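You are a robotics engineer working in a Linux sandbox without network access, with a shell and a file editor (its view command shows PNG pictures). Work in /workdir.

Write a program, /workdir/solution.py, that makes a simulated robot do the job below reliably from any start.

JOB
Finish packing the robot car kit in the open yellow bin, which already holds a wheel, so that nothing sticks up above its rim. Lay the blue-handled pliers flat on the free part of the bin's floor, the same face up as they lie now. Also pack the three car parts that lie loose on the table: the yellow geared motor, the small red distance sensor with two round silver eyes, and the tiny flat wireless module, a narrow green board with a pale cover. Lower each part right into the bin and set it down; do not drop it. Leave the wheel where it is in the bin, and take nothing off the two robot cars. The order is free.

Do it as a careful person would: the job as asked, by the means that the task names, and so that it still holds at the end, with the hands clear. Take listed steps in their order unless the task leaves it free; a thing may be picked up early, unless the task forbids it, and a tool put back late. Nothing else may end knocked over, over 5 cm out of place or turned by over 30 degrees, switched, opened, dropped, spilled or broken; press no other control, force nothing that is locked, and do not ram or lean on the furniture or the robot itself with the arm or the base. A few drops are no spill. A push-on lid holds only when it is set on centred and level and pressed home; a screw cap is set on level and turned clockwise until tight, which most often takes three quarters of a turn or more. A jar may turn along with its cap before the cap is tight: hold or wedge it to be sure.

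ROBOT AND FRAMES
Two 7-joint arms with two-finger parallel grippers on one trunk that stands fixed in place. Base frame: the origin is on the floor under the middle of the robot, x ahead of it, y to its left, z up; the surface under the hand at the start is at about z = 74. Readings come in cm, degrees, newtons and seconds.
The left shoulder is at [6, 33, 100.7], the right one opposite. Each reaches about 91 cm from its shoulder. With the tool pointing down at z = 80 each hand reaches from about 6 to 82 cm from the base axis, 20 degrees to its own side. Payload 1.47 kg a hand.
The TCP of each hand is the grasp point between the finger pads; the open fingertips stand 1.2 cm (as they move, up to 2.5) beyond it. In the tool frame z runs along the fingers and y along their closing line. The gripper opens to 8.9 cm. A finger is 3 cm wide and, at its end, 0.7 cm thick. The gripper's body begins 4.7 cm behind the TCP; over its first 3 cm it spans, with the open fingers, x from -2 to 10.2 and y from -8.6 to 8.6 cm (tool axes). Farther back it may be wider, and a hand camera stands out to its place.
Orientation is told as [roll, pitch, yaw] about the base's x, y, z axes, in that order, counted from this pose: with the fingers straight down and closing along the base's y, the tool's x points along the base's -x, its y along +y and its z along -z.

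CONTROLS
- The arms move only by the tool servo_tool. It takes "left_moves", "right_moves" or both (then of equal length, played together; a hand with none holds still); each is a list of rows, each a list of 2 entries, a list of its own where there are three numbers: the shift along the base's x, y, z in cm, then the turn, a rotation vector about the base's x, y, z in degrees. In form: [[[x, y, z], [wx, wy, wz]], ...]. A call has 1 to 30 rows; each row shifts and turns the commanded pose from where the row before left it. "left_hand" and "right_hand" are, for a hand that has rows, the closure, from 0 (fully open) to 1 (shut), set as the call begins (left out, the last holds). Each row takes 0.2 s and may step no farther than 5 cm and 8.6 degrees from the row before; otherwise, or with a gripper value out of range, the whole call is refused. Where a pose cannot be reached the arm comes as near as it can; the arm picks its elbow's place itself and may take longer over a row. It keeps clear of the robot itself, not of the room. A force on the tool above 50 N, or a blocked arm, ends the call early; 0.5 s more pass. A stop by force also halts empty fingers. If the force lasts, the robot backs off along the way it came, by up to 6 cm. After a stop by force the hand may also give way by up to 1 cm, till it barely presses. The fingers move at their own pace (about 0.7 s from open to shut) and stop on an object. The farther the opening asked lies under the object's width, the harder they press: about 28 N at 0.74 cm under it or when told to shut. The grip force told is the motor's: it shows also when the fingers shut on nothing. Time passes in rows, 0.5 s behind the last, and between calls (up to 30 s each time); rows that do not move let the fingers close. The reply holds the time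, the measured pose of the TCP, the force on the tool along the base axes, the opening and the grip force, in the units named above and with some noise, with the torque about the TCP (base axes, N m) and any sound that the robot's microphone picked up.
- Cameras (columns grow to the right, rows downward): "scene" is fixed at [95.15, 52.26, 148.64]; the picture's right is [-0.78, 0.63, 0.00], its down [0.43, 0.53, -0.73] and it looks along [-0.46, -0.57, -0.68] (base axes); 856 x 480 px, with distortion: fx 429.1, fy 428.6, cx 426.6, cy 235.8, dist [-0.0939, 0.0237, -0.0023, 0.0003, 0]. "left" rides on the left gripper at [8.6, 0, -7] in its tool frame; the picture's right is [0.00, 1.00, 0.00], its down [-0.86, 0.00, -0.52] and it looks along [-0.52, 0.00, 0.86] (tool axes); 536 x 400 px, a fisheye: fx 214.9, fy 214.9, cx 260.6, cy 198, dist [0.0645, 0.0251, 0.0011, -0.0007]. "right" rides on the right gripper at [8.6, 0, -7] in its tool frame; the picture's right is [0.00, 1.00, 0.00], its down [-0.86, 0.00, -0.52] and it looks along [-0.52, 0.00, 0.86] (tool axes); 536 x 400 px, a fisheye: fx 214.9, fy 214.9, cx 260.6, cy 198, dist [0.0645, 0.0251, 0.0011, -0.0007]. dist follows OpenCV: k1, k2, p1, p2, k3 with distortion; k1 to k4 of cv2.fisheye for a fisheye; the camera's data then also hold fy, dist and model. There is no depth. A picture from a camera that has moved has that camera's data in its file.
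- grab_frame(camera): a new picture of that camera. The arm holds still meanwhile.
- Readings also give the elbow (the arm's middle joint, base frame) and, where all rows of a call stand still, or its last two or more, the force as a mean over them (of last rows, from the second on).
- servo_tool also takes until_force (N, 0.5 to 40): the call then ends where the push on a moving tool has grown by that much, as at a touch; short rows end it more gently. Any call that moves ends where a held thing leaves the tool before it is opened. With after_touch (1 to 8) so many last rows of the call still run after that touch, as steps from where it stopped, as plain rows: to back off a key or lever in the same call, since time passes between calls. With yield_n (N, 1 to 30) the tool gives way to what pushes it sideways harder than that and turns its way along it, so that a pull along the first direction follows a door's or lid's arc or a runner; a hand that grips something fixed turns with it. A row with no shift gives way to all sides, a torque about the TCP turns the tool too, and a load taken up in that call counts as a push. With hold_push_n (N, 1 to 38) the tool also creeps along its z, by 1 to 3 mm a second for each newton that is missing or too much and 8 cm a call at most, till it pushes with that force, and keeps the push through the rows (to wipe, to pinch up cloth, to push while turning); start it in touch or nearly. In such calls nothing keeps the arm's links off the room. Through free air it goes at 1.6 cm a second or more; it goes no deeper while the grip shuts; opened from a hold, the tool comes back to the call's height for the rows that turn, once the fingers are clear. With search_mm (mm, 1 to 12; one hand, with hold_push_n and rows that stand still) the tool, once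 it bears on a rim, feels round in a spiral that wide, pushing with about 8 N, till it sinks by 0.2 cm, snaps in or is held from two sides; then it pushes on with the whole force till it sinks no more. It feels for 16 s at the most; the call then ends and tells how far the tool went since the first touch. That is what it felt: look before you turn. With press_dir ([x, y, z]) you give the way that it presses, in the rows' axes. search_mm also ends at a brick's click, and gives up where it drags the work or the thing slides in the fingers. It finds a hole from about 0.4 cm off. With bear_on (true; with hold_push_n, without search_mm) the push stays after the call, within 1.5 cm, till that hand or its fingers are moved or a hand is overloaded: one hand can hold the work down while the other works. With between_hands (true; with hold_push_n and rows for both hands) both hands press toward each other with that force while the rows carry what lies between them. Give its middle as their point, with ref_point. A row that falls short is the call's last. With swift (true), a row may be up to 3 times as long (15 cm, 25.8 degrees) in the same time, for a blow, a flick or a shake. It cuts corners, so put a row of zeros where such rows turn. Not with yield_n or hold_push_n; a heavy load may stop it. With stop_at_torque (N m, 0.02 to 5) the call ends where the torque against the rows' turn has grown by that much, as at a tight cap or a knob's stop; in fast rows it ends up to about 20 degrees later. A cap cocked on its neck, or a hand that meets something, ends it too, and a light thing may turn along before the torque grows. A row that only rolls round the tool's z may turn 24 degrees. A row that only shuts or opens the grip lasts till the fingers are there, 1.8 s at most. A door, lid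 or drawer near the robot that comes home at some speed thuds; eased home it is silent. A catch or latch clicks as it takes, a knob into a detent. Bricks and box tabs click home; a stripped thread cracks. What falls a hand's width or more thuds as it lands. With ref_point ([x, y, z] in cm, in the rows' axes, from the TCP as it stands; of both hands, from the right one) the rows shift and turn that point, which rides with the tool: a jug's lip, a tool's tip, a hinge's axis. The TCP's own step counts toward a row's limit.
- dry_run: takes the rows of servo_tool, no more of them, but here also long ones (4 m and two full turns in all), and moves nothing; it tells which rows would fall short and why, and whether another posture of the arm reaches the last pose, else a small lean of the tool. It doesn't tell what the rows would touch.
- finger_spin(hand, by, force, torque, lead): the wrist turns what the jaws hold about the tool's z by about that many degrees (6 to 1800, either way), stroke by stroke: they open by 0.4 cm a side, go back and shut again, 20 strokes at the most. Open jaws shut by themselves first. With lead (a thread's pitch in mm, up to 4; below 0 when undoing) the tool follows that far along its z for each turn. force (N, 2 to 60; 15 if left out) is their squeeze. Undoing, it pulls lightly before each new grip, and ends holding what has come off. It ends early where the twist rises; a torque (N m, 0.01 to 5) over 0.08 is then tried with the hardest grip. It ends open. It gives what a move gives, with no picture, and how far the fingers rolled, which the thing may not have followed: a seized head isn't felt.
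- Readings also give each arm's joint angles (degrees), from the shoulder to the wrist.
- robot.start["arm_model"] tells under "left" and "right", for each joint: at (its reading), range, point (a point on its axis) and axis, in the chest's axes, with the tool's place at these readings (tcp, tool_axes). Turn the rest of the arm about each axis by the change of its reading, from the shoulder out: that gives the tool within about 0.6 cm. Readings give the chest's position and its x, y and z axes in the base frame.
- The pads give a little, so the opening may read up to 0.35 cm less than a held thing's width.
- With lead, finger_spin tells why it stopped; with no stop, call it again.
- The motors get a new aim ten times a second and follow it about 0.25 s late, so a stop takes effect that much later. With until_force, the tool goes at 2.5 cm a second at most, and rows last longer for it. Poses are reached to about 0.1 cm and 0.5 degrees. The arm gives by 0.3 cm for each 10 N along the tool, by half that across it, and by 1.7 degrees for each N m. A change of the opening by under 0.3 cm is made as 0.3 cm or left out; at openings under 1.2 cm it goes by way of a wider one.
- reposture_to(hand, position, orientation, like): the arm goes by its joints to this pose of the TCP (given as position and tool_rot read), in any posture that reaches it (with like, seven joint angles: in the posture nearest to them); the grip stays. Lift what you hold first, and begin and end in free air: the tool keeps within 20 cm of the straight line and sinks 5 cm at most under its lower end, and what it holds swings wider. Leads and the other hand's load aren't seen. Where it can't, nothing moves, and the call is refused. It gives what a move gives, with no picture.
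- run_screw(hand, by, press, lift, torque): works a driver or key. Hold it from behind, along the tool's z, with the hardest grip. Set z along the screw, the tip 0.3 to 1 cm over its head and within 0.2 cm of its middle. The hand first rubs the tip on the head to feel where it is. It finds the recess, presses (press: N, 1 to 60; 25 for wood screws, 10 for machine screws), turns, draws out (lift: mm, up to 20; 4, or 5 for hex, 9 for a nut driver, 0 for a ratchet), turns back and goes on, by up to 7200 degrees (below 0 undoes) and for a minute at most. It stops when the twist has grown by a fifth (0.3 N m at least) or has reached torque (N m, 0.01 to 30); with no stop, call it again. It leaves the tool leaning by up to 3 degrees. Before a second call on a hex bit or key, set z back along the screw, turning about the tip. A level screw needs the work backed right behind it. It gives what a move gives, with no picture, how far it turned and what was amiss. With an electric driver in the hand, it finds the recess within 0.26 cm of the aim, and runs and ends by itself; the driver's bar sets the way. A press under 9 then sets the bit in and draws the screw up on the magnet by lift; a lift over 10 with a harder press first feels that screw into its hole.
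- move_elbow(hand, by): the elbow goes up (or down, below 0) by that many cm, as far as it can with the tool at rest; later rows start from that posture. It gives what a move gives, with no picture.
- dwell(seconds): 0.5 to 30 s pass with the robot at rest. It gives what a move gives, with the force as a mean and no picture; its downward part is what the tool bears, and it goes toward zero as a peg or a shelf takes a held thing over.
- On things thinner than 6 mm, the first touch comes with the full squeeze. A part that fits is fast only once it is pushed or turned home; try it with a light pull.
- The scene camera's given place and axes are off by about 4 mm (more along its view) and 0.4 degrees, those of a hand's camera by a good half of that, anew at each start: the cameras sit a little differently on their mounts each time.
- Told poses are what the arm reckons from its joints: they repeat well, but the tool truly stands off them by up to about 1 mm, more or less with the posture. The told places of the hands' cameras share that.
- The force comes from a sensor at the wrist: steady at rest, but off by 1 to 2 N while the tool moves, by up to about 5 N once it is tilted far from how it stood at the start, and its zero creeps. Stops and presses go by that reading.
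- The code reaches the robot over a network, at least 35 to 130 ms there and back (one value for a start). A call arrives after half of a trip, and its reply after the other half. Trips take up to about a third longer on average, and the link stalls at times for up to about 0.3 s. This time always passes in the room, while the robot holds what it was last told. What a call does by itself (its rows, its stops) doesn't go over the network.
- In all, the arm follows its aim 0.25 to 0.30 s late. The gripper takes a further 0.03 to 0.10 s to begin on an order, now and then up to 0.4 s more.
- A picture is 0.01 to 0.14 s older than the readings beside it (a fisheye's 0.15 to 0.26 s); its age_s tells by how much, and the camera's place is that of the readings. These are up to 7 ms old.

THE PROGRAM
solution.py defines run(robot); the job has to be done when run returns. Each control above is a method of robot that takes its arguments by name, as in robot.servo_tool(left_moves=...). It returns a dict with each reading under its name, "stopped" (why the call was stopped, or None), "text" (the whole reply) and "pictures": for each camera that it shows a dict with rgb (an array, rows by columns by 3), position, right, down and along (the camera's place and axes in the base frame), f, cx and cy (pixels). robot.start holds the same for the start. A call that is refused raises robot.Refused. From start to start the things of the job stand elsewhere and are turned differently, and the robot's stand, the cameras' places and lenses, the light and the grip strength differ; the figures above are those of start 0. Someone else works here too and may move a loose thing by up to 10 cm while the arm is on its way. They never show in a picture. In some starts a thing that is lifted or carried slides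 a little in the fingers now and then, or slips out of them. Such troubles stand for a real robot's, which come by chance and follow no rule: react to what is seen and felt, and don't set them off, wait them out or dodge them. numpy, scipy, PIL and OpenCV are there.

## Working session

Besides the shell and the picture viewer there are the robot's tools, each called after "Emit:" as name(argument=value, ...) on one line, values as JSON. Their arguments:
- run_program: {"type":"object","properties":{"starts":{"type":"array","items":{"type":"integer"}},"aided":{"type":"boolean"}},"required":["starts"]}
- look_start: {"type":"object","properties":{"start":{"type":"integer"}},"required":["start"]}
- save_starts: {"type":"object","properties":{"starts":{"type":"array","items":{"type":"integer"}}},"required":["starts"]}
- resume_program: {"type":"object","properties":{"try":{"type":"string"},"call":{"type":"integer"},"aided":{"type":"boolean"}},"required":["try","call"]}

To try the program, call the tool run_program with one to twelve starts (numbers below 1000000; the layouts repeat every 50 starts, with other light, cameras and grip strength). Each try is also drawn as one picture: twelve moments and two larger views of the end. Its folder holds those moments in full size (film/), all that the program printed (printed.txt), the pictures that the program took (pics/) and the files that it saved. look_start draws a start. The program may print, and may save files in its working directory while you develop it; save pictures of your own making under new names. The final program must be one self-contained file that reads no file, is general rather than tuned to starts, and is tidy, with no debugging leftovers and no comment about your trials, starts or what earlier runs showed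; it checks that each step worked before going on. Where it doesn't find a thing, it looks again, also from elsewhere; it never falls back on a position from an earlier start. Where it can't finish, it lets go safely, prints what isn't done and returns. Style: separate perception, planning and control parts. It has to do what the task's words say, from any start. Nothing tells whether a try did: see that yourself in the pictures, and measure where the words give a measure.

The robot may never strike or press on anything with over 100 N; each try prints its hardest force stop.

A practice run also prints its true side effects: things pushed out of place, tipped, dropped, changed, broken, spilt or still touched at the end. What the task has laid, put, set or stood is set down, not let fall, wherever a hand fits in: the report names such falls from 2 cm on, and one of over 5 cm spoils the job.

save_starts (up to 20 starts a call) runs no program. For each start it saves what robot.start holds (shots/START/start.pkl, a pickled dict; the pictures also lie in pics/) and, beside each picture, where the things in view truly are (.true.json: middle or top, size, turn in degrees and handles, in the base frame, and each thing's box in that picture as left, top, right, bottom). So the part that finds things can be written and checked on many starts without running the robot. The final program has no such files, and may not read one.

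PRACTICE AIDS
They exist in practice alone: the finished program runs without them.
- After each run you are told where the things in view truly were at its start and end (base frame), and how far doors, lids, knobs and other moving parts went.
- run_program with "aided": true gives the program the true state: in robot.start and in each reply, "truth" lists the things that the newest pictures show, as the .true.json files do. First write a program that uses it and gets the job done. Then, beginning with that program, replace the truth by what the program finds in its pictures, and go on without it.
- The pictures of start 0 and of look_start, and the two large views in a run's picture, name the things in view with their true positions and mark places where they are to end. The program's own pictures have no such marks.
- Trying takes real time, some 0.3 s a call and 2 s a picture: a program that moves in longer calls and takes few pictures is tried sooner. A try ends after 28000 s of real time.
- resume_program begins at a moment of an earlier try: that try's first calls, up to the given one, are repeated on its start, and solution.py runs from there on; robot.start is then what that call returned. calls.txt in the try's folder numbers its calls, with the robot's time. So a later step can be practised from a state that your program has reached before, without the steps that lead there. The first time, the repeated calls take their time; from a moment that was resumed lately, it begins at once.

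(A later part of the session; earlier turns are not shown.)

```bash
cd /workdir && cat src/a_head.py src/b_geometry.py src/bb_things.py
```

```text
"""Pack the pliers, the geared motor, the distance sensor and the wireless module into the yellow bin.

Parts: geometry (hand, arm, things, bin), perception (hand cameras only), planning (grasps, set-downs,
viewpoints) and control (moves and the job itself). Lengths are in cm, angles in degrees, forces in N.
"""
import functools
import heapq
import itertools
from dataclasses import dataclass, field, replace

import cv2
import numpy as np
from scipy import ndimage
from scipy.optimize import minimize
from scipy.spatial.transform import Rotation

# ======================================================================================================
# Geometry
# ======================================================================================================

TABLE_Z = 74.0
FULL_OPENING = 8.9
FINGERS_DOWN = np.diag([-1.0, 1.0, -1.0])
UP = np.array([0.0, 0.0, 1.0])


def turn(yaw=0.0, pitch=0.0, roll=0.0):
    return Rotation.from_euler("ZYX", [yaw, pitch, roll], degrees=True).as_matrix()


def tool_axes(yaw, tilt=0.0, lean=0.0):
    """Tool axes as columns. Tilt raises the camera's side, lean turns about the fingers' width."""
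    return turn(yaw, tilt, lean) @ FINGERS_DOWN


def tool_angles(axes):
    """Yaw, tilt and lean of the tool."""
    return Rotation.from_matrix(axes @ FINGERS_DOWN).as_euler("ZYX", degrees=True)


def wrap(angle):
    return (angle + 180.0) % 360.0 - 180.0


def bearing(vector):
    return float(np.degrees(np.arctan2(vector[1], vector[0])))


def heading(angle):
    return turn(angle)[:, 0]


def steps(low, high, spacing):
    return np.linspace(low, high, int(np.ceil(abs(high - low) / spacing - 1e-6)) + 1)


def lattice(*axes):
    return np.stack(np.meshgrid(*axes, indexing="ij"), -1).reshape(-1, len(axes)).astype(float)


def segment(a, b, spacing):
    a, b = np.asarray(a, float), np.asarray(b, float)
    return np.linspace(a, b, len(steps(0, np.linalg.norm(b - a), spacing)))


def polyline(corners, spacing):
    return np.vstack([segment(a, b, spacing) for a, b in zip(corners[:-1], corners[1:])])


def box_surface(x, y, z, spacing):
    points = lattice(*(steps(*span, spacing) for span in (x, y, z)))
    low, high = points.min(0), points.max(0)
    return points[(np.isclose(points, low) | np.isclose(points, high)).any(1)]


@dataclass
class Pose:
    """A place and axes (as columns) in the frame of whatever holds it."""
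    position: np.ndarray
    axes: np.ndarray

    def apply(self, points):
        return np.asarray(points, float) @ self.axes.T + self.position

    def inverse(self):
        return Pose(-self.position @ self.axes, self.axes.T)

    def shifted(self, shift):
        return Pose(self.position + np.asarray(shift, float), self.axes)

    def __matmul__(self, other):
        return Pose(self.apply(other.position), self.axes @ other.axes)


def angle_between(first, second):
    return np.degrees(np.arccos(np.clip(((first * second).sum() - 1) / 2, -1, 1)))


def alike(a, b, distance=0.8, angle=25.0):
    return np.linalg.norm(a.position - b.position) < distance and angle_between(a.axes, b.axes) < angle


def flat_pose(x, y, yaw, z=TABLE_Z):
    return Pose(np.array([x, y, z], float), turn(yaw))


def tip_reach(opening):
    """How far the fingertips stand beyond the TCP; the linkage pushes them out as they close."""
    return np.sqrt(5.5 ** 2 - (opening / 2 - 0.9) ** 2) - 3.0


def finger_parts(opening):
    """Point sets of the tips, shanks and links of both fingers, in the tool frame."""
    tip, inner = tip_reach(opening), opening / 2
    knuckle = np.array([0.0, 5.3 + 0.42 * opening, -3.6 - 0.25 * opening])
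    link = polyline([[0, inner + 0.2, tip - 4], [0, inner + 1.5, tip - 3.3], knuckle,
                     [0, 5.0, knuckle[2] - 2.3]], 0.7)
    parts = [box_surface((-1.5, 1.5), (inner, inner + 0.7), (tip - 1.0, tip), 0.75),
             box_surface((-1.5, 1.5), (inner, inner + 1.0), (tip - 4.0, tip - 1.0), 1.0),
             np.vstack([link + [side, 0, 0] for side in (-0.6, 0.6)])]
    return parts + [part * [1, -1, 1] for part in parts]


def body_points():
    """Surface points of the gripper's body, its camera and the wrist flange, in the tool frame."""
    parts = [box_surface((-5.7, -3.3), (-1.6, 1.6), (-11.6, -8.0), 1.2),
             lattice(steps(-2, 3, 1.7), steps(-4, 4, 1.6), [-4.6]),
             segment([3.6, 0, -11.3], [8, 0, -8.4], 0.6)]
    for z in steps(-4.6, -15.1, 1.0):
        share = (-4.6 - z) / 10.5
        back, front = -2 - 1.7 * share, 3 + 0.7 * share
        half, cut = 5.25 - 0.55 * share ** 2, 0.8 + 1.7 * share
        side = polyline([[back, 0, z], [back, half - cut, z], [back + cut, half, z], [front - cut, half, z],
                         [front, half - cut, z], [front, 0, z]], 1.3)
        parts += [side, side * [1, -1, 1]]
    for y in (-1.3, 0.0, 1.3):
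        parts.append(polyline([[7.4, y, -7.5], [9.6, y, -6.3], [10.9, y, -8.3], [8.9, y, -9.5], [7.4, y, -7.5]], 1.0))
    circle = np.array([heading(angle) for angle in range(0, 360, 20)])
    parts += [circle * 4.6 + [0, 0, z] for z in steps(-16.5, -28.5, 1.5)]
    return np.unique(np.vstack(parts).round(2), axis=0)


BODY_POINTS = body_points()


@functools.lru_cache(maxsize=None)
def hand_points(opening):
    return np.vstack(finger_parts(opening) + [BODY_POINTS])


class Kinematics:
    """One arm's chain, built from the robot's own model."""

    def __init__(self, start, hand):
        model = start["arm_model"][hand]
        chest = Pose(np.array(start["chest position"]), np.array(start["chest axes"]).T)
        self.at = np.radians(model["at"])
        self.low, self.high = np.radians(model["range"]).T + [[0.06], [-0.06]]
        self.high[3] = min(self.high[3], np.radians(170))
        self.points = chest.apply(model["point"])
        self.axes = np.array(model["axis"]) @ chest.axes.T
        self.axes /= np.linalg.norm(self.axes, axis=1, keepdims=True)
        self.tool = chest @ Pose(np.array(model["tcp"]),
                                 Rotation.from_matrix(np.array(model["tool_axes"]).T).as_matrix())
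        self.shoulder = self.points[0]

    def forward(self, joints):
        """The tool's pose, and a point on and the direction of each joint's axis."""
        rotation, shift = np.eye(3), np.zeros(3)
        points, axes = np.zeros((7, 3)), np.zeros((7, 3))
        for i, step in enumerate(Rotation.from_rotvec(self.axes * (joints - self.at)[:, None]).as_matrix()):
            points[i], axes[i] = rotation @ self.points[i] + shift, rotation @ self.axes[i]
            rotation = rotation @ step
            shift = points[i] - rotation @ self.points[i]
        return Pose(shift, rotation) @ self.tool, points, axes

    def tracks(self, joints, poses):
        """Whether the arm can go through the poses without a jump of its joints or a straight wrist."""
        for pose in poses:
            last, joints = joints, self.solve(pose, joints)
            if joints is None or np.abs(joints - last).max() > 0.7 or joints[5] < 0.1:
                return False
        return True

    def elbow_up(self, pose):
        """Rough joint angles for a pose, with the elbow up."""
        azimuth = bearing(pose.position - 28 * pose.axes[:, 2] - self.shoulder)
        joints = np.array([np.radians(azimuth) * self.axes[0, 2], 0.3, 0.0, 1.6, 0.0, 1.2, 0.0])
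        tool, _, axes = self.forward(joints)
        joints[6] = np.radians(wrap(tool_angles(pose.axes)[0] - tool_angles(tool.axes)[0])) * np.sign(axes[6, 2])
        return joints

    def solve(self, pose, near=None):
        """Joint angles (radians) for the pose, elbow up or near the given ones; None where it is out of reach."""
        joints = self.elbow_up(pose) if near is None else near
        for _ in range(40):
            joints = np.clip(joints, self.low, self.high)
            tool, points, axes = self.forward(joints)
            error = np.r_[pose.position - tool.position,
                          20 * Rotation.from_matrix(pose.axes @ tool.axes.T).as_rotvec()]
            if np.linalg.norm(error) < 0.05:
                return joints
            jacobian = np.vstack([np.cross(axes, tool.position - points).T, 20 * axes.T])
            jacobian[:, 2] = 0.0
            step = np.linalg.solve(jacobian.T @ jacobian + 0.5 * np.eye(7), jacobian.T @ error)
            joints = joints + step * min(1.0, 0.4 / np.abs(step).max())
        return None


@dataclass
class Block:
    colour: str
    pose: Pose
    half: np.ndarray

    def distance(self, points):
        """Signed distance of points from the block."""
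        beyond = np.abs(self.pose.inverse().apply(points)) - self.half
        return np.linalg.norm(np.maximum(beyond, 0), axis=-1) + np.minimum(beyond.max(-1), 0)


def block(colour, x, y, z):
    spans = np.array([x, y, z], float)
    return Block(colour, Pose(spans.mean(1), np.eye(3)), np.ptp(spans, axis=1) / 2)


def bar(colour, a, b, width, height):
    """A block lying along the level line from a to b."""
    a, b = np.array(a, float), np.array(b, float)
    return Block(colour, Pose(np.r_[(a + b) / 2, 0.0], turn(bearing(b - a))),
                 np.array([np.linalg.norm(b - a), width, height]) / 2)


@dataclass
class Site:
    """A place to pinch a thing, in its own frame: the line to close along and the width met there.

    On one handle of the pliers, `free_side` points to the other handle. That side has to ride higher,
    or the hinge swings open.
    """
    point: tuple
    across: tuple
    width: float
    cost: float = 0.0
    free_side: tuple = None


@dataclass(eq=False)
class Kind:
    """A thing to pack: coloured blocks about its middle, with x along its length.

    Its slot is the place in the bin that leaves room for the others, with x counted toward the wheel's side;
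    for the pliers it is how far their front half may reach that way.
    """
    name: str
    blocks: list
    key_colour: str
    key_points: list
    key_area: tuple
    rolls: tuple
    sites: list
    grain: float
    slot: tuple

    @functools.lru_cache(maxsize=None)
    def points(self, spacing=0.6):
        return np.vstack([part.pose.apply(box_surface(*np.c_[-part.half, part.half], spacing)) for part in self.blocks])

    def distance(self, points):
        return np.min([part.distance(points) for part in self.blocks], axis=0)

    def resting(self, x, y, yaw, roll, floor=TABLE_Z):
        """Its pose when it lies on a level surface, rolled about its length."""
        axes = turn(yaw, 0, roll)
        return Pose(np.array([x, y, floor - (self.points(20.0) @ axes[2]).min()]), axes)


PLIERS = Kind(
    "pliers",
    [part for side in (1, -1) for part in (
        bar("blue", (-8.5, 2.0 * side), (-2.6, 2.0 * side), 1.25, 1.3),
        bar("blue", (-2.6, 2.0 * side), (1.5, 1.4 * side), 1.3, 1.3),
        bar("metal", (1.5, 1.35 * side), (3.8, 0.5 * side), 0.8, 0.9))]
    + [block("metal", (3.5, 6.2), (-1.15, 1.15), (-0.8, 0.5)), block("metal", (6.2, 8.6), (-0.65, 0.65), (-0.4, 0.4))],
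    "blue", [(-3.5, 1.9, 0), (-3.5, -1.9, 0), (-3.5, 0, 0)], (4.0, 45.0), (0,),
    [Site((along, 1.92 * side, 0), (0.1 * side, 1, 0), 1.44, cost, (0, -side, 0))
     for side in (1, -1) for along, cost in ((-2.0, 0.0), (-3.2, 0.4))], 0.25, (-1.0, 0.0))
MOTOR = Kind(
    "geared motor",
    [block("yellow", (-0.4, 3.15), (-0.92, 0.92), (-1.1, 1.1)), block("yellow", (-1.55, -0.4), (-0.9, 0.9), (-0.9, 0.9)),
     block("metal", (-2.6, -1.55), (-0.75, 0.75), (-0.9, 0.9)), block("dark", (-3.1, -2.6), (-0.75, 0.75), (-0.85, 0.85))],
    "yellow", [(0.8, 0, 0)], (4.0, 22.0), (0,),
    [Site((along, 0, 0), (0, 1, 0), 1.83, cost) for along, cost in ((0.5, 0.0), (1.8, 0.5), (-0.6, 0.6))]
    + [Site((0, 0, 0), (1, 0, 0), 6.35, 1.5)], 0.15, (3.3, -0.3))
SENSOR = Kind(
    "distance sensor",
    [block("red", (-2.25, 2.25), (0.45, 0.65), (-1.05, 1.05))]
    + [block("metal", (middle - 0.72, middle + 0.72), (-0.8, 0.45), (-0.7, 0.7)) for middle in (-1.0, 1.0)],
    "red", [(0, 0.55, 0)], (0.3, 14.0), (17, 90, -90),
    [Site((0, 0, 0), (0, 1, 0), 1.6), Site((0, 0, 0), (0, 0, 1), 2.1), Site((0, 0.2, 0), (1, 0, 0), 4.5, 0.5)], 0.12, (3.8, -4.2))
MODULE = Kind(
    "wireless module",
    [block("dark", (-1.9, -0.8), (-0.78, 0.78), (-0.25, 0.0)), block("white", (-0.8, 1.1), (-0.8, 0.8), (-0.25, 0.2)),
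     block("green", (1.1, 1.87), (-0.78, 0.78), (-0.25, -0.05))],
    "green", [(1.5, 0, 0)], (0.2, 3.5), (0,),
    [Site((along, 0, 0), (0, 1, 0), 1.6, cost) for along, cost in ((0.0, 0.0), (-1.0, 0.6), (1.0, 0.6))]
    + [Site((0, 0, 0), (1, 0, 0), 3.8, 0.8)], 0.12, (3.8, -8.2))
KINDS = (PLIERS, MOTOR, MODULE, SENSOR)

# The bin, in a frame on the table under its middle; its low front faces -y.
RIM_HEIGHT = 12.3
FLOOR_HEIGHT = 0.4
BIN_FACES = {"side": (1, 0, 0, 7.8), "back": (0, 1, 0, 12.2), "front": (0, -1, 0, 12.2), "top": (0, 0, 1, 0), "foot": (0, 0, -1, 0)}
HALF_OUTLINE = [
    ((7.47, -11.74, 12.3), (7.47, 11.65, 12.3), "side", "top"), ((0, 11.65, 12.3), (7.47, 11.65, 12.3), "back", "top"),
    ((7.11, -11.01, 0), (7.11, 11.14, 0), "side", "foot"), ((0, 11.14, 0), (7.11, 11.14, 0), "back", "foot"),
    ((0, -11.01, 0), (7.11, -11.01, 0), "front", "foot"), ((7.11, 11.14, 0), (7.47, 11.65, 12.3), "side", "back"),
    ((7.11, -11.01, 0), (7.47, -11.74, 12.3), "side", "front"), ((0, -11.75, 6.36), (6.5, -11.75, 6.36), "front", "top"),
    ((6.5, -11.75, 6.36), (6.5, -11.74, 12.3), "front", "top")]
BIN_EDGES = np.array([np.multiply(edge[:2], [side, 1, 1]) for side in (1, -1) for edge in HALF_OUTLINE])
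BIN_EDGE_FACES = np.array([[np.multiply(BIN_FACES[face], [side, 1, 1, 1]) for face in edge[2:]]
                           for side in (1, -1) for edge in HALF_OUTLINE])
BIN_WALLS = [block("yellow", *spans) for spans in (
    ((6.85, 7.5), (-11.7, 11.7), (-1, 12.5)), ((-7.5, -6.85), (-11.7, 11.7), (-1, 12.5)),
    ((-7, 7), (11.0, 11.7), (-1, 12.5)), ((-7, 7), (9.3, 11.1), (9.5, 11.3)), ((-7, 7), (-11.7, -10.9), (-1, 6.8)),
    ((6.3, 7.2), (-11.7, -11.0), (-1, 12.5)), ((-7.2, -6.3), (-11.7, -11.0), (-1, 12.5)))]
WHEEL_RADIUS = 3.3
WHEEL_HEIGHT = 2.9
```

```bash
cd /workdir && cat src/c_view.py src/d_match.py src/e_bin.py
```

```text
# ======================================================================================================
# Perception
# ======================================================================================================

def sample(image, pixels):
    """Bilinear values of an image at any array of pixel places."""
    flat = np.ascontiguousarray(pixels, np.float32).reshape(-1, 2)
    count = len(flat)
    grid = np.zeros((-(-count // 1024) * 1024, 2), np.float32)
    grid[:count] = flat
    values = cv2.remap(image, grid.reshape(-1, 1024, 2), None, cv2.INTER_LINEAR, borderMode=cv2.BORDER_CONSTANT)
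    return values.reshape((-1,) + image.shape[2:])[:count].reshape(pixels.shape[:-1] + image.shape[2:])


def disc(radius):
    return (np.hypot(*np.mgrid[-radius:radius + 1, -radius:radius + 1]) < radius + 0.5).astype(np.uint8)


class Camera:
    """A hand's fisheye camera: its lens and its mount in the tool frame."""

    def __init__(self, picture, tool):
        self.focal = np.array([picture["f"], picture["fy"]])
        self.centre = np.array([picture["cx"], picture["cy"]])
        self.lens = np.array(picture["dist"], float)
        self.mount = tool.inverse() @ self.told_pose(picture)
        height, width = picture["rgb"].shape[:2]
        self.size = (height, width)
        across = (np.stack(np.meshgrid(np.arange(width), np.arange(height)), -1) - self.centre) / self.focal
        bent = np.linalg.norm(across, axis=-1) + 1e-9
        table = np.linspace(0, 1.6, 400)
        angle = np.interp(bent, self.bend(table), table)
        self.rays = np.dstack([across * (np.sin(angle) / bent)[..., None], np.cos(angle)])
        self.usable = (bent < 1.2) & (across[..., 1] < 0.57)

    @staticmethod
    def told_pose(picture):
        return Pose(np.array(picture["position"], float),
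                    np.array([picture["right"], picture["down"], picture["along"]], float).T)

    def bend(self, angle):
        return angle * np.polyval(np.r_[self.lens[::-1], 1.0], angle * angle)

    def pixels(self, local):
        """Pixel places of points given in the camera's frame."""
        radius = np.hypot(local[..., 0], local[..., 1]) + 1e-9
        scale = self.bend(np.minimum(np.arctan2(radius, local[..., 2]), 1.6)) / radius
        return local[..., :2] * scale[..., None] * self.focal + self.centre

    def tool_pixels(self, points, offset=0.0):
        return self.pixels(self.mount.inverse().apply(points) - offset)

    def calibrate(self, pictures):
        """Find how far the camera sits off its told place, from the outline of the open fingertips."""
        brightest = np.max([picture["rgb"] for picture in pictures], axis=0).mean(2).astype(np.float32)
        bright = cv2.GaussianBlur(np.minimum(brightest, np.percentile(brightest[self.usable], 15)), (0, 0), 0.8)
        tip, inner = tip_reach(FULL_OPENING), FULL_OPENING / 2
        edges = [([1.5, inner + 0.2, tip], [1.5, inner + 0.6, tip]),
                 ([-1.2, inner, tip - 0.1], [1.0, inner, tip - 0.1]),
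                 ([-1.5, inner, tip - 2.4], [-1.5, inner, tip - 0.6])]
        points, normals = [], []
        for side, (a, b) in itertools.product((1, -1), edges):
            line = np.linspace(a, b, 8) * [1, side, 1]
            run = np.gradient(self.tool_pixels(line), axis=0)
            points.append(line)
            normals.append(side * run[:, ::-1] * [1, -1] / np.linalg.norm(run, axis=1, keepdims=True))
        points, normals = np.vstack(points), np.vstack(normals)

        def contrast(offsets, reach):
            pixels = self.tool_pixels(points, offsets[..., None, :])
            return (sample(bright, pixels + reach * normals) - sample(bright, pixels - reach * normals)).mean(-1)

        offset = np.zeros(3)
        for span, reach in ((0.8, 2.0), (0.16, 1.2), (0.04, 1.2)):
            offsets = offset + lattice(*[np.linspace(-span, span, 17)] * 3)
            offset = offsets[np.argmax(contrast(offsets, reach))]
        self.mount = self.mount.shifted(self.mount.axes @ offset)


class View:
    """One picture with its camera's pose, its colours relative to the table's and its bare-table mask."""

    def __init__(self, camera, picture, tool, opening):
        self.camera = camera
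        self.tool = tool
        self.pose = Pose(tool.apply(camera.mount.position), camera.told_pose(picture).axes)
        self.rays = (camera.rays @ self.pose.axes.T).astype(np.float32)
        self.fingers = self.covered([camera.tool_pixels(part) for part in finger_parts(opening)], 1)
        self.visible = camera.usable & ~self.fingers
        logs = np.log(cv2.GaussianBlur(picture["rgb"].astype(np.float32), (0, 0), 0.6) + 10.0)
        light = logs @ np.float32([0.3, 0.5, 0.2])
        colour = np.dstack([light, logs[..., 0] - logs[..., 1], logs[..., 2] - logs[..., 1]])
        slope = np.hypot(*np.gradient(cv2.GaussianBlur(light, (0, 0), 0.9)))
        table = self.table_pixels(colour, slope)
        self.colour = colour - np.median(colour[table], axis=0)
        self.bare = self.bare_table(slope, table)
        self.layers = np.dstack([self.colour, self.visible * (1 + self.bare)]).astype(np.float32)

    def covered(self, outlines, margin):
        """The mask of the hulls of sets of pixel places, widened by a margin."""
        mask = np.zeros(self.camera.size, np.uint8)
        for outline in outlines:
            cv2.fillConvexPoly(mask, cv2.convexHull(outline.round().astype(np.int32)), 1)
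        return cv2.dilate(mask, disc(margin)) > 0

    def patch(self, sighting, margin):
        return self.covered([self.pixels(sighting.pose.apply(sighting.kind.points(20.0)))], margin)

    def table_pixels(self, colour, slope):
        """The bright, smooth and nearly grey pixels below the horizon: mostly the table's top."""
        grey = self.visible & (self.rays[..., 2] < -0.3) & (np.abs(colour[..., 1:]).max(2) < 0.3)
        if grey.sum() < 500:
            return self.visible
        lit = grey & (colour[..., 0] > np.percentile(colour[grey][:, 0], 90) - 0.35)
        return lit & (slope <= np.percentile(slope[lit], 80))

    def bare_table(self, slope, table):
        """Large grey regions without edges or lines; soft shadows count as table."""
        light = self.colour[..., 0]
        tint = np.abs(cv2.GaussianBlur(self.colour, (0, 0), 1.2)[..., 1:]).max(2)
        detail = np.abs(cv2.GaussianBlur(light, (0, 0), 0.8) - cv2.GaussianBlur(light, (0, 0), 1.6))
        smooth = detail < max(0.008, 5.0 * np.median(detail[table])) * (1 - np.minimum(light, 0))
        plain = self.visible & smooth & (slope < 0.045) & (tint < 0.08) & (light > -1.2)
        plain = cv2.morphologyEx(plain.astype(np.uint8), cv2.MORPH_OPEN, np.ones((3, 3), np.uint8))
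        count, labels, stats, _ = cv2.connectedComponentsWithStats(plain, connectivity=4)
        area = stats[:, cv2.CC_STAT_AREA]
        level = np.bincount(labels.ravel(), light.ravel(), count) / np.maximum(area, 1)
        keep = (area > 500) & (level > -0.6)
        keep[0] = False
        return keep[labels]

    def pixels(self, points):
        return self.camera.pixels((points - self.pose.position) @ self.pose.axes)

    def ground(self, mask, height=0.0):
        """Where the rays of the masked pixels meet the level that high above the table."""
        rays = self.rays[mask]
        length = (TABLE_Z + height - self.pose.position[2]) / np.minimum(rays[:, 2], -1e-3)
        return self.pose.position + rays * length[:, None]


def ramp(value, low, high):
    return np.clip((value - low) / (high - low), 0.0, 1.0)


def likeness(name, colour):
    """How well colours (light, red minus green, blue minus green; logs, relative to the ground) fit a name."""
    light, red, blue = colour[..., 0], colour[..., 1], colour[..., 2]
    if name == "blue":
        return ramp(blue - red, 0.12, 0.55) * ramp(blue, 0.05, 0.2)
    if name == "yellow":
        return ramp(-blue, 0.3, 1.1) * ramp(red, 0.6, 0.4)
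    if name == "red":
        return ramp(red, 0.08, 0.45) * ramp(blue, -0.45, -0.2)
    if name == "green":
        return ramp(-red, 0.04, 0.35) * ramp(blue, 0.05, -0.08) * ramp(light, 0.0, -0.3)
    grey = ramp(np.maximum(np.abs(red), np.abs(blue)), 0.45, 0.12)
    if name == "dark":
        return ramp(light, -0.1, -0.7) * (0.3 + 0.7 * grey)
    if name == "metal":
        return grey
    if name == "white":
        return grey * ramp(light, -0.2, 0.2)
    return grey * ramp(light, -0.6, -0.1)


@dataclass
class Sighting:
    kind: Kind
    pose: Pose
    score: float


class Matcher:
    """Finds one kind of thing by laying its outline, as each camera would see it, over the pictures."""

    def __init__(self, kind):
        self.kind = kind
        self.outlines = {}

    def outline(self, direction):
        """The points seen along a direction in the thing's frame, by colour, with a rim and a halo around them."""
        key = tuple(np.round(6 * direction / np.linalg.norm(direction)).astype(int))
        if key not in self.outlines:
            self.outlines[key] = self.cast(np.array(key) / np.linalg.norm(key) + [1e-4, 2e-4, 3e-4])
        return self.outlines[key]

    def cast(self, direction):
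        kind = self.kind
        first = np.array([1.0, 0, 0]) - direction * direction[0]
        first /= np.linalg.norm(first)
        plane = np.array([first, np.cross(direction, first)])
        spans = np.abs(kind.points(20.0) @ plane.T).max(0) + 1.8
        across = [steps(-span, span, kind.grain) for span in spans]
        origins = lattice(*across) @ plane
        depths = []
        for part in kind.blocks:
            start, run = part.pose.inverse().apply(origins), direction @ part.pose.axes
            ends = np.array([(-part.half - start) / run, (part.half - start) / run])
            enter, leave = ends.min(0).max(1), ends.max(0).min(1)
            depths.append(np.where(enter < leave, enter, np.inf))
        depth, colours = np.min(depths, axis=0), np.array([part.colour for part in kind.blocks])[np.argmin(depths, axis=0)]
        hit = np.isfinite(depth)
        apart = ndimage.distance_transform_edt(~hit.reshape(len(across[0]), -1)).ravel() * kind.grain
        surface = origins + np.where(hit, depth, 0)[:, None] * direction
        groups = {"rim": surface[~hit & (apart < 3.1 * kind.grain)], "halo": surface[apart > 1.3][apart[apart > 1.3] < 1.7][::3]}
        groups.update({name: surface[hit & (colours == name)] for name in sorted(set(colours[hit]))})
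        return {name: points for name, points in groups.items() if len(points) > 3}

    def scores(self, view, poses, on_table=True, thinning=1):
        """The fit (0 to 1) of nearly alike poses in one view, and the share of the thing that is in sight."""
        groups = self.outline((poses[0].position - view.pose.position) @ poses[0].axes)
        groups = {name: points[::thinning if len(points) > 12 * thinning else 1] for name, points in groups.items()}
        points = np.vstack(list(groups.values())) @ np.array([pose.axes.T for pose in poses])
        values = sample(view.layers, view.pixels(points + np.array([pose.position for pose in poses])[:, None]))
        ends = np.cumsum([len(group) for group in groups.values()])
        parts = dict(zip(groups, np.split(values, ends[:-1], axis=1)))
        weight = (parts["rim"][..., 3] > 0.99) * (likeness("metal", parts["rim"]) + 0.01) + 1e-6
        ground = (parts["rim"][..., 0] * weight).sum(1) / weight.sum(1)
        total = np.zeros(len(poses)) if self.kind.key_colour in groups else np.full(len(poses), -3.0)
        count = 0.0
        for name, part in parts.items():
            colour = part[..., :3] - np.outer(ground, [1, 0, 0])[:, None]
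            seen, bare = part[..., 3] > 0.99, np.maximum(part[..., 3] - 1, 0)
            if name == "halo":
                fit = 0.12 + 0.88 * bare if on_table else 1 - likeness(self.kind.key_colour, colour)
            elif name == "rim":
                fit = (1 - likeness(self.kind.key_colour, colour)) * (likeness("pale", colour) if on_table else 1)
            else:
                fit = likeness(name, colour) * (1 - 0.9 * bare)
            power = {"rim": 2.0, "halo": 0.7, "metal": 0.7}.get(name, 1.0)
            total += power * np.log(((fit * seen).sum(1) + 0.3) / (seen.sum(1) + 1.0))
            count += power
        return np.exp(total / count), (values[:, ends[1]:, 3] > 0.99).mean(1)

    def seeds(self, view):
        """Where on the table patches of the thing's own colour and about its size are seen."""
        kind = self.kind
        mask = (likeness(kind.key_colour, view.colour) > 0.45) & view.visible & (view.rays[..., 2] < -0.3)
        count, labels, stats, _ = cv2.connectedComponentsWithStats(mask.astype(np.uint8))
        if count < 2:
            return []
        places = view.ground(mask, -kind.points(20.0)[:, 2].min())
        sizes = stats[1:, cv2.CC_STAT_AREA]
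        middles = np.array([np.bincount(labels[mask], axis)[1:] for axis in places.T]).T / sizes[:, None]
        ranges = np.linalg.norm(middles - view.pose.position, axis=1)
        areas = sizes * (ranges / view.camera.focal[0]) ** 2
        return middles[(areas > kind.key_area[0]) & (areas < kind.key_area[1]) & (ranges < 48) & (sizes > 5)]

    def guess(self, view, seed, floor):
        """The best coarse pose in each way of lying that puts the thing's own colour on the seed."""
        kind = self.kind
        shifts = lattice(*[np.array([-2.5, 0, 2.5]) * kind.grain] * 2, [0])
        found = []
        for roll in kind.rolls:
            level = kind.resting(0, 0, 0, roll, floor)
            best = (0.0, None)
            for yaw in range(0, 360, 10 if kind is PLIERS else 20):
                axes = turn(yaw) @ level.axes
                poses = [Pose((seed - axes @ key + shift) * [1, 1, 0] + level.position, axes)
                         for key in kind.key_points for shift in shifts]
                scores, seen = self.scores(view, poses, floor == TABLE_Z, thinning=5)
                scores = scores * (seen > 0.4)
                if scores.max() > best[0]:
                    best = (scores.max(), poses[int(np.argmax(scores))])
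            found.append(Sighting(kind, best[1], best[0]))
        return found

    def joint_scores(self, views, poses, on_table=True):
        return np.mean([self.scores(view, poses, on_table)[0] for view in views], axis=0)

    def best_views(self, views, pose, on_table=True):
        """The two views that bear a pose out best, among those that have it in sight."""
        rated = []
        for view in views:
            if np.linalg.norm(view.pose.position - pose.position) < 50:
                (score,), (seen,) = self.scores(view, [pose], on_table, thinning=2)
                if seen > 0.55:
                    rated.append((score * (0.7 + 0.3 * seen), view))
        return [view for _, view in sorted(rated, key=lambda item: -item[0])[:2]]

    def refine(self, views, pose, on_table=True):
        """Shift and turn a pose on its level until it fits the views best."""
        moves = lattice([0, -1, 1], [0, -1, 1], [0, -1, 1])
        swing = np.degrees(1.5 / self.kind.points(20.0)[:, 0].max())
        for step in (0.3, 0.15, 0.07, 0.03):
            for _ in range(6):
                poses = [Pose(pose.position + [x, y, 0], turn(swing * yaw) @ pose.axes) for x, y, yaw in moves * step]
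                scores = self.joint_scores(views, poses, on_table)
                pose = poses[int(np.argmax(scores))]
                if np.argmax(scores) == 0:
                    break
        return Sighting(self.kind, pose, float(scores.max()))

    def search(self, views, allowed, floor=TABLE_Z):
        """Sightings at allowed places, best first."""
        on_table = floor == TABLE_Z
        guesses = [guess for view in views for seed in self.seeds(view) if allowed(seed)
                   for guess in self.guess(view, seed, floor) if guess.score > 0.3]
        found, tried = [], []
        for guess in sorted(guesses, key=lambda item: -item.score):
            if len(tried) >= 12 or any(alike(guess.pose, other) for other in tried):
                continue
            tried.append(guess.pose)
            chosen = self.best_views(views, guess.pose, on_table)
            if chosen:
                found.append(self.refine(chosen, guess.pose, on_table))
        return sorted(found, key=lambda item: -item.score)

def yellow_outline(view, carried=None):
    """Rays along the outline of the large yellow patches, where neither hand, load nor frame cuts it."""
    hand = view.fingers | (view.patch(carried, 8) if carried else False)
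    light, red, blue = np.moveaxis(view.colour, -1, 0)
    yellow = np.exp(light - 0.3 * red - 0.2 * blue) * ((np.exp(red) + 1) / 2 - np.exp(blue))
    mask = view.visible & (blue < -0.22) & (red > -0.05) & (red < 0.4)
    mask &= yellow > 0.45 * cv2.dilate(yellow, np.ones((5, 5), np.uint8))
    mask = cv2.morphologyEx(mask.astype(np.uint8), cv2.MORPH_CLOSE, np.ones((5, 5), np.uint8))
    _, labels, stats, _ = cv2.connectedComponentsWithStats(mask)
    areas = stats[labels, cv2.CC_STAT_AREA] * mask
    mask = areas > max(1200, 0.15 * areas.max())
    joined = (mask | (cv2.dilate(hand.astype(np.uint8), disc(3)) > 0)).astype(np.uint8)
    columns, rows = np.vstack(cv2.findContours(joined, cv2.RETR_EXTERNAL, cv2.CHAIN_APPROX_NONE)[0])[::4, 0].T
    inner = cv2.erode((view.visible & ~hand).astype(np.uint8), disc(5), borderValue=0) > 0
    return view.rays[rows, columns][inner[rows, columns]]


def edge_gaps(pose, origins, rays):
    """How far each ray passes from the nearest of those edges that form the bin's silhouette."""
    origins, rays = pose.inverse().apply(origins), (rays @ pose.axes)[:, None]
    facing = np.einsum("efk,nk->nef", BIN_EDGE_FACES[..., :3], origins) - BIN_EDGE_FACES[..., 3]
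    silhouette = (facing.prod(-1) < 0) | (np.abs(facing).min(-1) < 1.0)
    starts, runs = origins[:, None] - BIN_EDGES[:, 0], BIN_EDGES[:, 1] - BIN_EDGES[:, 0]
    starts = starts - (starts * rays).sum(-1, keepdims=True) * rays
    runs = runs - (runs * rays).sum(-1, keepdims=True) * rays
    share = np.clip((starts * runs).sum(-1) / ((runs * runs).sum(-1) + 1e-9), 0, 1)
    return np.where(silhouette, np.linalg.norm(starts - share[..., None] * runs, axis=-1), 100.0).min(1)


def fit_bin(views, guesses, scales, carried=None):
    """The bin's pose whose edges best follow the yellow outlines, and the share of them that it explains.

    Among fits that are about as good, the one from the first guess is taken.
    """
    outlines = [yellow_outline(view, carried) for view in views]
    rays = np.vstack(outlines)
    origins = np.vstack([np.tile(view.pose.position, (len(part), 1)) for view, part in zip(views, outlines)])
    if len(rays) < 30:
        return None, 0.0

    def gaps(values, thinning=1):
        return edge_gaps(flat_pose(*values[:2], 5 * values[2]), origins[::thinning], rays[::thinning])

    def settle(values, scale, thinning):
        simplex = values + np.vstack([np.zeros(3), scale * np.eye(3)])
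        return minimize(lambda trial: np.log1p((gaps(trial, thinning) / scale) ** 2).mean(), values, method="Nelder-Mead",
                        options={"initial_simplex": simplex, "xatol": 0.05 * scale, "fatol": 1.0})

    results = []
    for guess in guesses:
        values = np.r_[guess.position[:2], bearing(guess.axes[:, 0]) / 5]
        for scale in scales:
            result = settle(values, scale, 1 + len(rays) // 400)
            values = result.x
        results.append(result)
    best = min(results, key=lambda item: item.fun + 0.1 * (item is not results[0]))
    values = settle(best.x, scales[-1], 1).x
    return flat_pose(*values[:2], 5 * values[2]), float((gaps(values) < 0.4).mean())


def refit_bin(view, pose, carried):
    """The pose of a bin that may have been moved, from one view close above it, or None."""
    for spread, scales in ((1.5, (0.6, 0.2)), (7.0, (3.0, 1.0, 0.2))):
        guesses = [pose.shifted(shift) for shift in lattice([0, -spread, spread], [0, -spread, spread], [0])]
        found, share = fit_bin([view], guesses, scales, carried)
        if share > 0.75:
            return found
    return None


def find_bin(views):
    """The bin's pose from several views, or None."""
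    places = np.vstack([view.ground((likeness("yellow", view.colour) > 0.6) & view.visible, 6.0) for view in views])
    if len(places) < 2000:
        return None
    middle = np.median(places, axis=0)
    guesses = [flat_pose(middle[0], middle[1], yaw) for yaw in range(0, 360, 45)]
    pose, share = fit_bin(views, guesses, (3.0, 1.0, 0.25))
    return pose if share > 0.5 else None


def find_wheel(views, bin_pose):
    """The middle of the dark tyre in the bin, in the bin's frame."""
    middles = lattice(steps(-3.75, 3.75, 0.25), steps(-8, 8, 0.25), [WHEEL_HEIGHT])
    tyre = np.array([heading(angle) for angle in range(0, 360, 20)]) * (WHEEL_RADIUS - 0.3)
    points = bin_pose.apply(middles[:, None] + tyre)
    votes = np.zeros(len(middles))
    for view in views:
        if np.linalg.norm((view.pose.position - bin_pose.position)[:2]) < 25:
            values = sample(view.layers, view.pixels(points))
            votes += (ramp(values[..., 0], -0.7, -1.2) * ramp(values[..., 2], -0.8, -0.4) * (values[..., 3] > 0.99)).mean(1)
    return middles[np.argmax(votes), :2]
```

```bash
cd /workdir && cat src/f_space.py; sed -n 1,200p src/g_plan.py
```

```text
class Field:
    """Distances to the nearest obstacle on a grid; outside the grid the nearest cell counts."""

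    def __init__(self, origin, cell, values):
        self.origin, self.cell, self.values = np.asarray(origin, float), cell, values.astype(np.float32)

    def __call__(self, points):
        places = ((points - self.origin) / self.cell).reshape(-1, 3).T
        return ndimage.map_coordinates(self.values, places, order=1, mode="nearest").reshape(points.shape[:-1])


class Clutter:
    """The room that other things may take up: all that no camera has looked through onto the bare table."""
    CELL = 0.5
    LOW = np.array([10.25, -62.25, TABLE_Z + 0.25])
    HIGH = np.array([115.25, 62.25, TABLE_Z + 31.25])
    TALLEST = 21.0
    OVERHANG = 14.0

    def __init__(self):
        self.axes = [steps(low, high, self.CELL) for low, high in zip(self.LOW, self.HIGH)]
        self.solid = np.ones([len(axis) for axis in self.axes], bool)
        self.solid[:, :, self.axes[2] > TABLE_Z + self.TALLEST] = False
        self.table = np.zeros(self.solid.shape[:2], bool)
        self.cached = None

    def carve(self, view, sightings, bin_pose):
        """Clear what a view shows to be empty. The bin and the things to pack are kept apart, as models."""
        empty = np.any([view.bare] + [view.patch(sighting, 7) for sighting in sightings], axis=0).astype(np.uint8)
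        yellow = cv2.dilate((likeness("yellow", view.colour) > 0.4).astype(np.uint8), np.ones((9, 9), np.uint8))
        cells = np.argwhere(self.solid)
        points = (self.LOW + cells * self.CELL).astype(np.float32)
        offsets = points - view.pose.position
        ranges = np.linalg.norm(offsets, axis=1)
        near = (ranges < 60) & (offsets[:, 2] < -0.3 * ranges)
        cells, points, offsets, ranges = cells[near], points[near], offsets[near], ranges[near]
        if not len(cells):
            return
        pixels = view.pixels(points)
        needed = np.maximum(0.2 * view.camera.focal[0] / ranges, 1.0)

        def inside(mask):
            return sample(cv2.distanceTransform(mask * view.visible, cv2.DIST_L2, 3), pixels) > needed

        free = inside(empty)
        self.table[tuple(cells[free & (cells[:, 2] == 0), :2].T)] = True
        rim_level = points + offsets * ((TABLE_Z + RIM_HEIGHT / 2 - points[:, 2]) / offsets[:, 2])[:, None]
        towards_bin = (np.abs(bin_pose.inverse().apply(rim_level)[:, :2]) < [14, 18]).all(1)
        free |= towards_bin & (points[:, 2] > TABLE_Z + RIM_HEIGHT) & inside(empty | yellow)
        self.solid[tuple(cells[free].T)] = False
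        self.cached = None

    def obstacles(self, bin_pose):
        """Solid cells that hang together with something standing on the table."""
        columns = lattice(self.axes[0], self.axes[1], [TABLE_Z])
        local = np.abs(bin_pose.inverse().apply(columns)[:, :2]).reshape(self.table.shape + (2,))
        under_bin = (local < [10.5, 14.7]).all(2)
        top = np.zeros(self.table.shape, np.uint8)
        cv2.fillConvexPoly(top, cv2.convexHull(np.argwhere(self.table)[:, ::-1].astype(np.int32)), 1)
        standing = self.solid[:, :, 0] & (cv2.erode(top, np.ones((13, 13), np.uint8)) > 0) & ~under_bin
        apart = ndimage.distance_transform_edt(~standing) * self.CELL
        overhang = np.minimum(self.OVERHANG, 2.0 + 3.0 * (self.axes[2] - TABLE_Z))
        solid = self.solid & (apart[..., None] < overhang) & ~under_bin[..., None]
        roots = solid & (self.axes[2] < TABLE_Z + self.CELL)
        return ndimage.binary_dilation(roots, np.ones((3, 3, 3)), int(self.TALLEST / self.CELL), solid)

    def distances(self, bin_pose):
        if self.cached is None:
            self.cached = ndimage.distance_transform_edt(~self.obstacles(bin_pose)).astype(np.float32) * self.CELL
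        return self.cached


@dataclass
class Scene:
    """All that is known of the table. The wheel and the packed things are kept in the bin's frame."""
    bin_pose: Pose
    wheel: np.ndarray
    clutter: Clutter = field(default_factory=Clutter)
    loose: dict = field(default_factory=dict)
    packed: dict = field(default_factory=dict)

    def in_bin(self, point):
        return bool((np.abs(self.bin_pose.inverse().apply(point)[:2]) < [7.3, 11.5]).all())

    def prisms(self, places, without=None):
        """For the bin's walls and wheel, and for what is packed: level distances from places in its frame, and heights."""
        def prism(part):
            corners = part.pose.apply(lattice(*np.c_[-part.half, part.half]))
            axes = turn(bearing(part.pose.axes[:, 0]))
            half = np.abs((corners - part.pose.position) @ axes).max(0)
            return Block(part.colour, Pose(part.pose.position, axes), np.r_[half[:2], 1e3]).distance(places), corners[:, 2].max()

        wheel = (np.linalg.norm(places[..., :2] - self.wheel, axis=-1) - WHEEL_RADIUS, WHEEL_HEIGHT)
        packed = [prism(replace(part, pose=pose @ part.pose))
                  for kind, pose in self.packed.items() if kind is not without for part in kind.blocks]
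        return [prism(wall) for wall in BIN_WALLS] + [wheel], packed

    def obstacle_field(self, without=None):
        """Distances from the clutter, the bin and the loose things other than the given one."""
        clutter = self.clutter
        values = clutter.distances(self.bin_pose).copy()
        places = lattice(clutter.axes[0], clutter.axes[1], [TABLE_Z]).reshape(values.shape[:2] + (3,))
        near = np.linalg.norm(places - self.bin_pose.position, axis=-1) < 30
        fixed, packed = self.prisms(self.bin_pose.inverse().apply(places[near]), without)
        values[near] = np.minimum(values[near], prism_distances(fixed + packed, clutter.axes[2] - TABLE_Z))
        for kind, sighting in self.loose.items():
            if kind is not without:
                near = np.linalg.norm(places - sighting.pose.position, axis=-1) < 18
                points = places[near][:, None] + np.outer(clutter.axes[2] - TABLE_Z, UP)
                values[near] = np.minimum(values[near], kind.distance(sighting.pose.inverse().apply(points)))
        return Field(clutter.LOW, clutter.CELL, values)


def prism_distances(prisms, heights):
    """Distances from upright prisms, for each of their places and each of the heights."""
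    result = np.float32(100.0)
    for apart, top in prisms:
        above = (heights - top).astype(np.float32)
        apart = apart[..., None].astype(np.float32)
        distance = np.hypot(np.maximum(apart, 0), np.maximum(above, 0)) + np.minimum(np.maximum(apart, above), 0)
        result = np.minimum(result, distance)
    return result


# ======================================================================================================
# Planning
# ======================================================================================================

SAFE_Z = TABLE_Z + 26.0
STAND_OFF = 7.0
TIP_GAP = 0.1
LAST_DESCENT = 0.6
RELEASE_PLAY = 0.6
ARM_RADIUS = 6.0
REGRASP_COST = 2.0
LEVELS = (FLOOR_HEIGHT, 1.1, 2.2, 3.1)
CRADLE_ROLL = 22.0


def lowest(pose, points):
    return pose.apply(points)[:, 2].min()


def at_height(pose, points, height):
    """The pose raised or lowered so that the lowest of the points is at that height."""
    return pose.shifted(UP * (height - lowest(pose, points)))


def blend(start, end, spacing, extra_yaw=0.0):
    """Poses from start (left out) to end along a straight line, with the tool's angles changing evenly."""
    first = tool_angles(start.axes)
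    change = wrap(tool_angles(end.axes) - first) + [extra_yaw, 0, 0]
    count = int(np.ceil(max(np.linalg.norm(end.position - start.position) / spacing, np.abs(change).sum() / 8.0, 1)))
    return [Pose(start.position + share * (end.position - start.position), tool_axes(*(first + share * change)))
            for share in np.arange(1, count + 1) / count]


def through(poses, spacing=3.0):
    return [pose for start, end in zip(poses, poses[1:]) if not alike(start, end, 0.05, 0.3) for pose in blend(start, end, spacing)]


def clearance(obstacles, poses, points):
    return float(obstacles(np.array([pose.apply(points) for pose in poses])).min())


def reaches(kinematics, obstacles, pose):
    """Whether the arm gets to the pose with its forearm clear of everything."""
    joints = kinematics.solve(pose)
    if joints is None:
        return False
    links = polyline(kinematics.forward(joints)[1][3:], 4.0)
    return links[:, 2].min() > TABLE_Z + ARM_RADIUS + 1 and obstacles(links).min() > ARM_RADIUS


def way_up(kinematics, obstacles, pose, points, height):
    """A pose at that height which a straight, clear line from the given pose leads to, or None."""
    top = at_height(pose, points, max(height, lowest(pose, points)))
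    home = heading(bearing(kinematics.shoulder - pose.position))
    back = -pose.axes[:, 2] * (top.position[2] - pose.position[2]) / max(-pose.axes[2, 2], 0.3) * [1, 1, 0]
    needed = min(clearance(obstacles, [pose], points) - 0.3, 1.5)
    for shift in (0 * home, 0.5 * back, 5 * home, back, 10 * home, 16 * home, 24 * home):
        end = top.shifted(shift)
        if clearance(obstacles, blend(pose, end, 1.5), points) > needed and reaches(kinematics, obstacles, end):
            return end
    return None


def viewpoint(kinematics, mount, place, tilts):
    """A tool pose with the camera at the place, or as near to it as the arm reaches."""
    outward = bearing(place - kinematics.shoulder)
    for pull, tilt in itertools.product((0, 3, 6, 9, 12, -4, -8), tilts):
        axes = tool_axes(outward + 180, tilt)
        pose = Pose(place - pull * heading(outward) - axes @ mount.position, axes)
        if kinematics.solve(pose.shifted(heading(outward))) is not None and kinematics.solve(pose) is not None:
            return pose
    return None


@dataclass
class Load:
    """A thing in the fingers: its pose in the tool frame, and its own axis that pointed up as it lay."""
    kind: Kind
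    site: Site
    held: Pose
    width: float
    up: np.ndarray

    @property
    def points(self):
        return np.vstack([hand_points(round(self.width, 1)), self.held.apply(self.kind.points(0.9))])

    def sighting(self, tool):
        return Sighting(self.kind, tool @ self.held, 1.0)

    def free_side_rise(self, tool):
        return np.degrees(np.arcsin((tool.axes @ self.held.axes @ self.site.free_side)[2]))

    def cradled(self, tool, rise=CRADLE_ROLL):
        """The tool rolled so that gravity draws the pliers shut."""
        if self.site.free_side is None:
            return tool
        length = np.cross(tool.axes @ self.held.axes @ self.site.free_side, UP)
        roll = length / np.linalg.norm(length) * (rise - self.free_side_rise(tool))
        return Pose(tool.position, Rotation.from_rotvec(roll, degrees=True).as_matrix() @ tool.axes)


@dataclass
class Grasp:
    """A way to pinch a thing: at which site, from which side and how the tool is turned there."""
    kind: Kind
    site: Site
    flip: int
    skew: float
    tilt: float
    lean: float
    play: float

    @property
    def opening(self):
        skew = np.radians(abs(self.skew))
        return min(self.site.width / np.cos(skew) + 3.0 * np.tan(skew) + 2 * self.play, FULL_OPENING)

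    def tool_pose(self, thing):
        """Fingertips just above the surface, with the low part of the pads about the site."""
        corners = thing.apply(self.kind.points(20.0))
        axes = tool_axes(bearing(thing.axes @ self.site.across) + 90 * self.flip + self.skew, self.tilt, self.lean)
        tip = tip_reach(self.site.width)
        pad = lattice(steps(-1.5, 1.5, 0.25), [0], steps(tip - 3, tip, 0.1)) @ axes.T
        middle = pad[pad[:, 2] - pad[:, 2].min() < np.ptp(corners[:, 2]) - 0.2].mean(0)
        tips = lattice([-1.5, 1.5], np.array([-1, 1]) * (self.opening / 2 + 0.7), [tip])
        return at_height(Pose(thing.apply(self.site.point) - middle, axes), tips, corners[:, 2].min() + TIP_GAP)

    def load(self, thing):
        """How the thing sits in the fingers once the pads have squared it up."""
        local = self.tool_pose(thing).inverse() @ thing
        point, across = local.apply(self.site.point), local.axes @ self.site.across
        if self.kind is not PLIERS:
            axes = Rotation.align_vectors([[0, np.sign(across[1]), 0]], [across])[0].as_matrix() @ local.axes
            local = Pose(point - axes @ self.site.point, axes)
        up = np.eye(3)[np.argmax(np.abs(thing.axes[2]))]
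        return Load(self.kind, self.site, local.shifted([0, -point[1], 0]), self.site.width, up * np.sign(thing.axes[2] @ up))

    def approach(self, thing):
        """The tool's poses from the stand-off down to the grasp."""
        pose = self.tool_pose(thing)
        low = pose.shifted(UP * LAST_DESCENT)
        return [low.shifted(-pose.axes[:, 2] * back) for back in (STAND_OFF, 4.5, 2.5, 1.0, 0.0)] + [pose]

    def same_way(self, other):
        return self.site is other.site and self.flip == other.flip and abs(self.tilt - other.tilt) < 15

    def awkwardness(self):
        return (self.site.cost + (self.tilt / 25) ** 2 * 0.5 + abs(self.skew) / 20 + abs(self.lean) / 30
                + 0.6 * (1.0 - self.play) * (self.kind is not PLIERS))


def grasp_choices(kind, thing):
    for site in kind.sites:
        if abs((thing.axes @ site.across)[2]) > 0.4:
            continue
        lengthwise = site.width > 3
        skews = (0,) if kind is PLIERS else (0, -12, 12) if lengthwise else (0, -15, 15, -30, 30)
        leans = (0,) if kind is MODULE or lengthwise else (0, -10, 10, -20, 20)
        plays = (0.55,) if kind is PLIERS else (1.0, 0.5)
        for values in itertools.product((1, -1), skews, (0, -10, 10, -20, 20, -30, 30, 40, 50, 58), leans, plays):
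            if not (values[1] and values[3]):
                yield Grasp(kind, site, *values)


def grasp_room(grasp, thing, obstacles):
    """The least clearance of the hand on its way down to the grasp."""
    poses = grasp.approach(thing)
    if lowest(poses[-1], BODY_POINTS) < TABLE_Z + 0.8:
        return 0.0
    return clearance(obstacles, poses, hand_points(round(grasp.opening, 1)))


def crowding(room):
    return 1.2 * max(0.0, 1.2 - room) ** 2 * 2 + 0.25 * max(0.0, 3.0 - room)


class FloorPlan:
    """Finds where in the bin, and with the hand turned how, a held thing can be set down from above."""
    CELL = 0.25
    LOW = np.array([-24.0, -28.0, 0.0])
    HIGH = np.array([24.0, 28.0, 14.0])

    def __init__(self, scene, kind, slack=0.0):
        self.kind, self.slack = kind, slack
        axes = [steps(low, high, self.CELL) for low, high in zip(self.LOW, self.HIGH)]
        places = lattice(axes[0], axes[1], [0]).reshape(len(axes[0]), -1, 3)
        fixed, packed = scene.prisms(places, kind)
        values = np.minimum(prism_distances(fixed, axes[2]), 1.6 * prism_distances(packed, axes[2]))
        self.values, self.strides = values.ravel(), np.array(values.strides) // values.itemsize
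        self.mirror = np.array([1.0 if scene.wheel[0] >= 0 else -1.0, 1.0])
        self.last = all(other is kind or other in scene.packed for other in KINDS)
        self.shuffle = np.random.default_rng(0).permutation
        self.hand_spots = {}
        self.spots = lattice(steps(-6, 6, 0.25), steps(-10, 9, 0.25), [0])

    def cells(self, points):
        return np.round((points - self.LOW) / self.CELL).astype(int)
```

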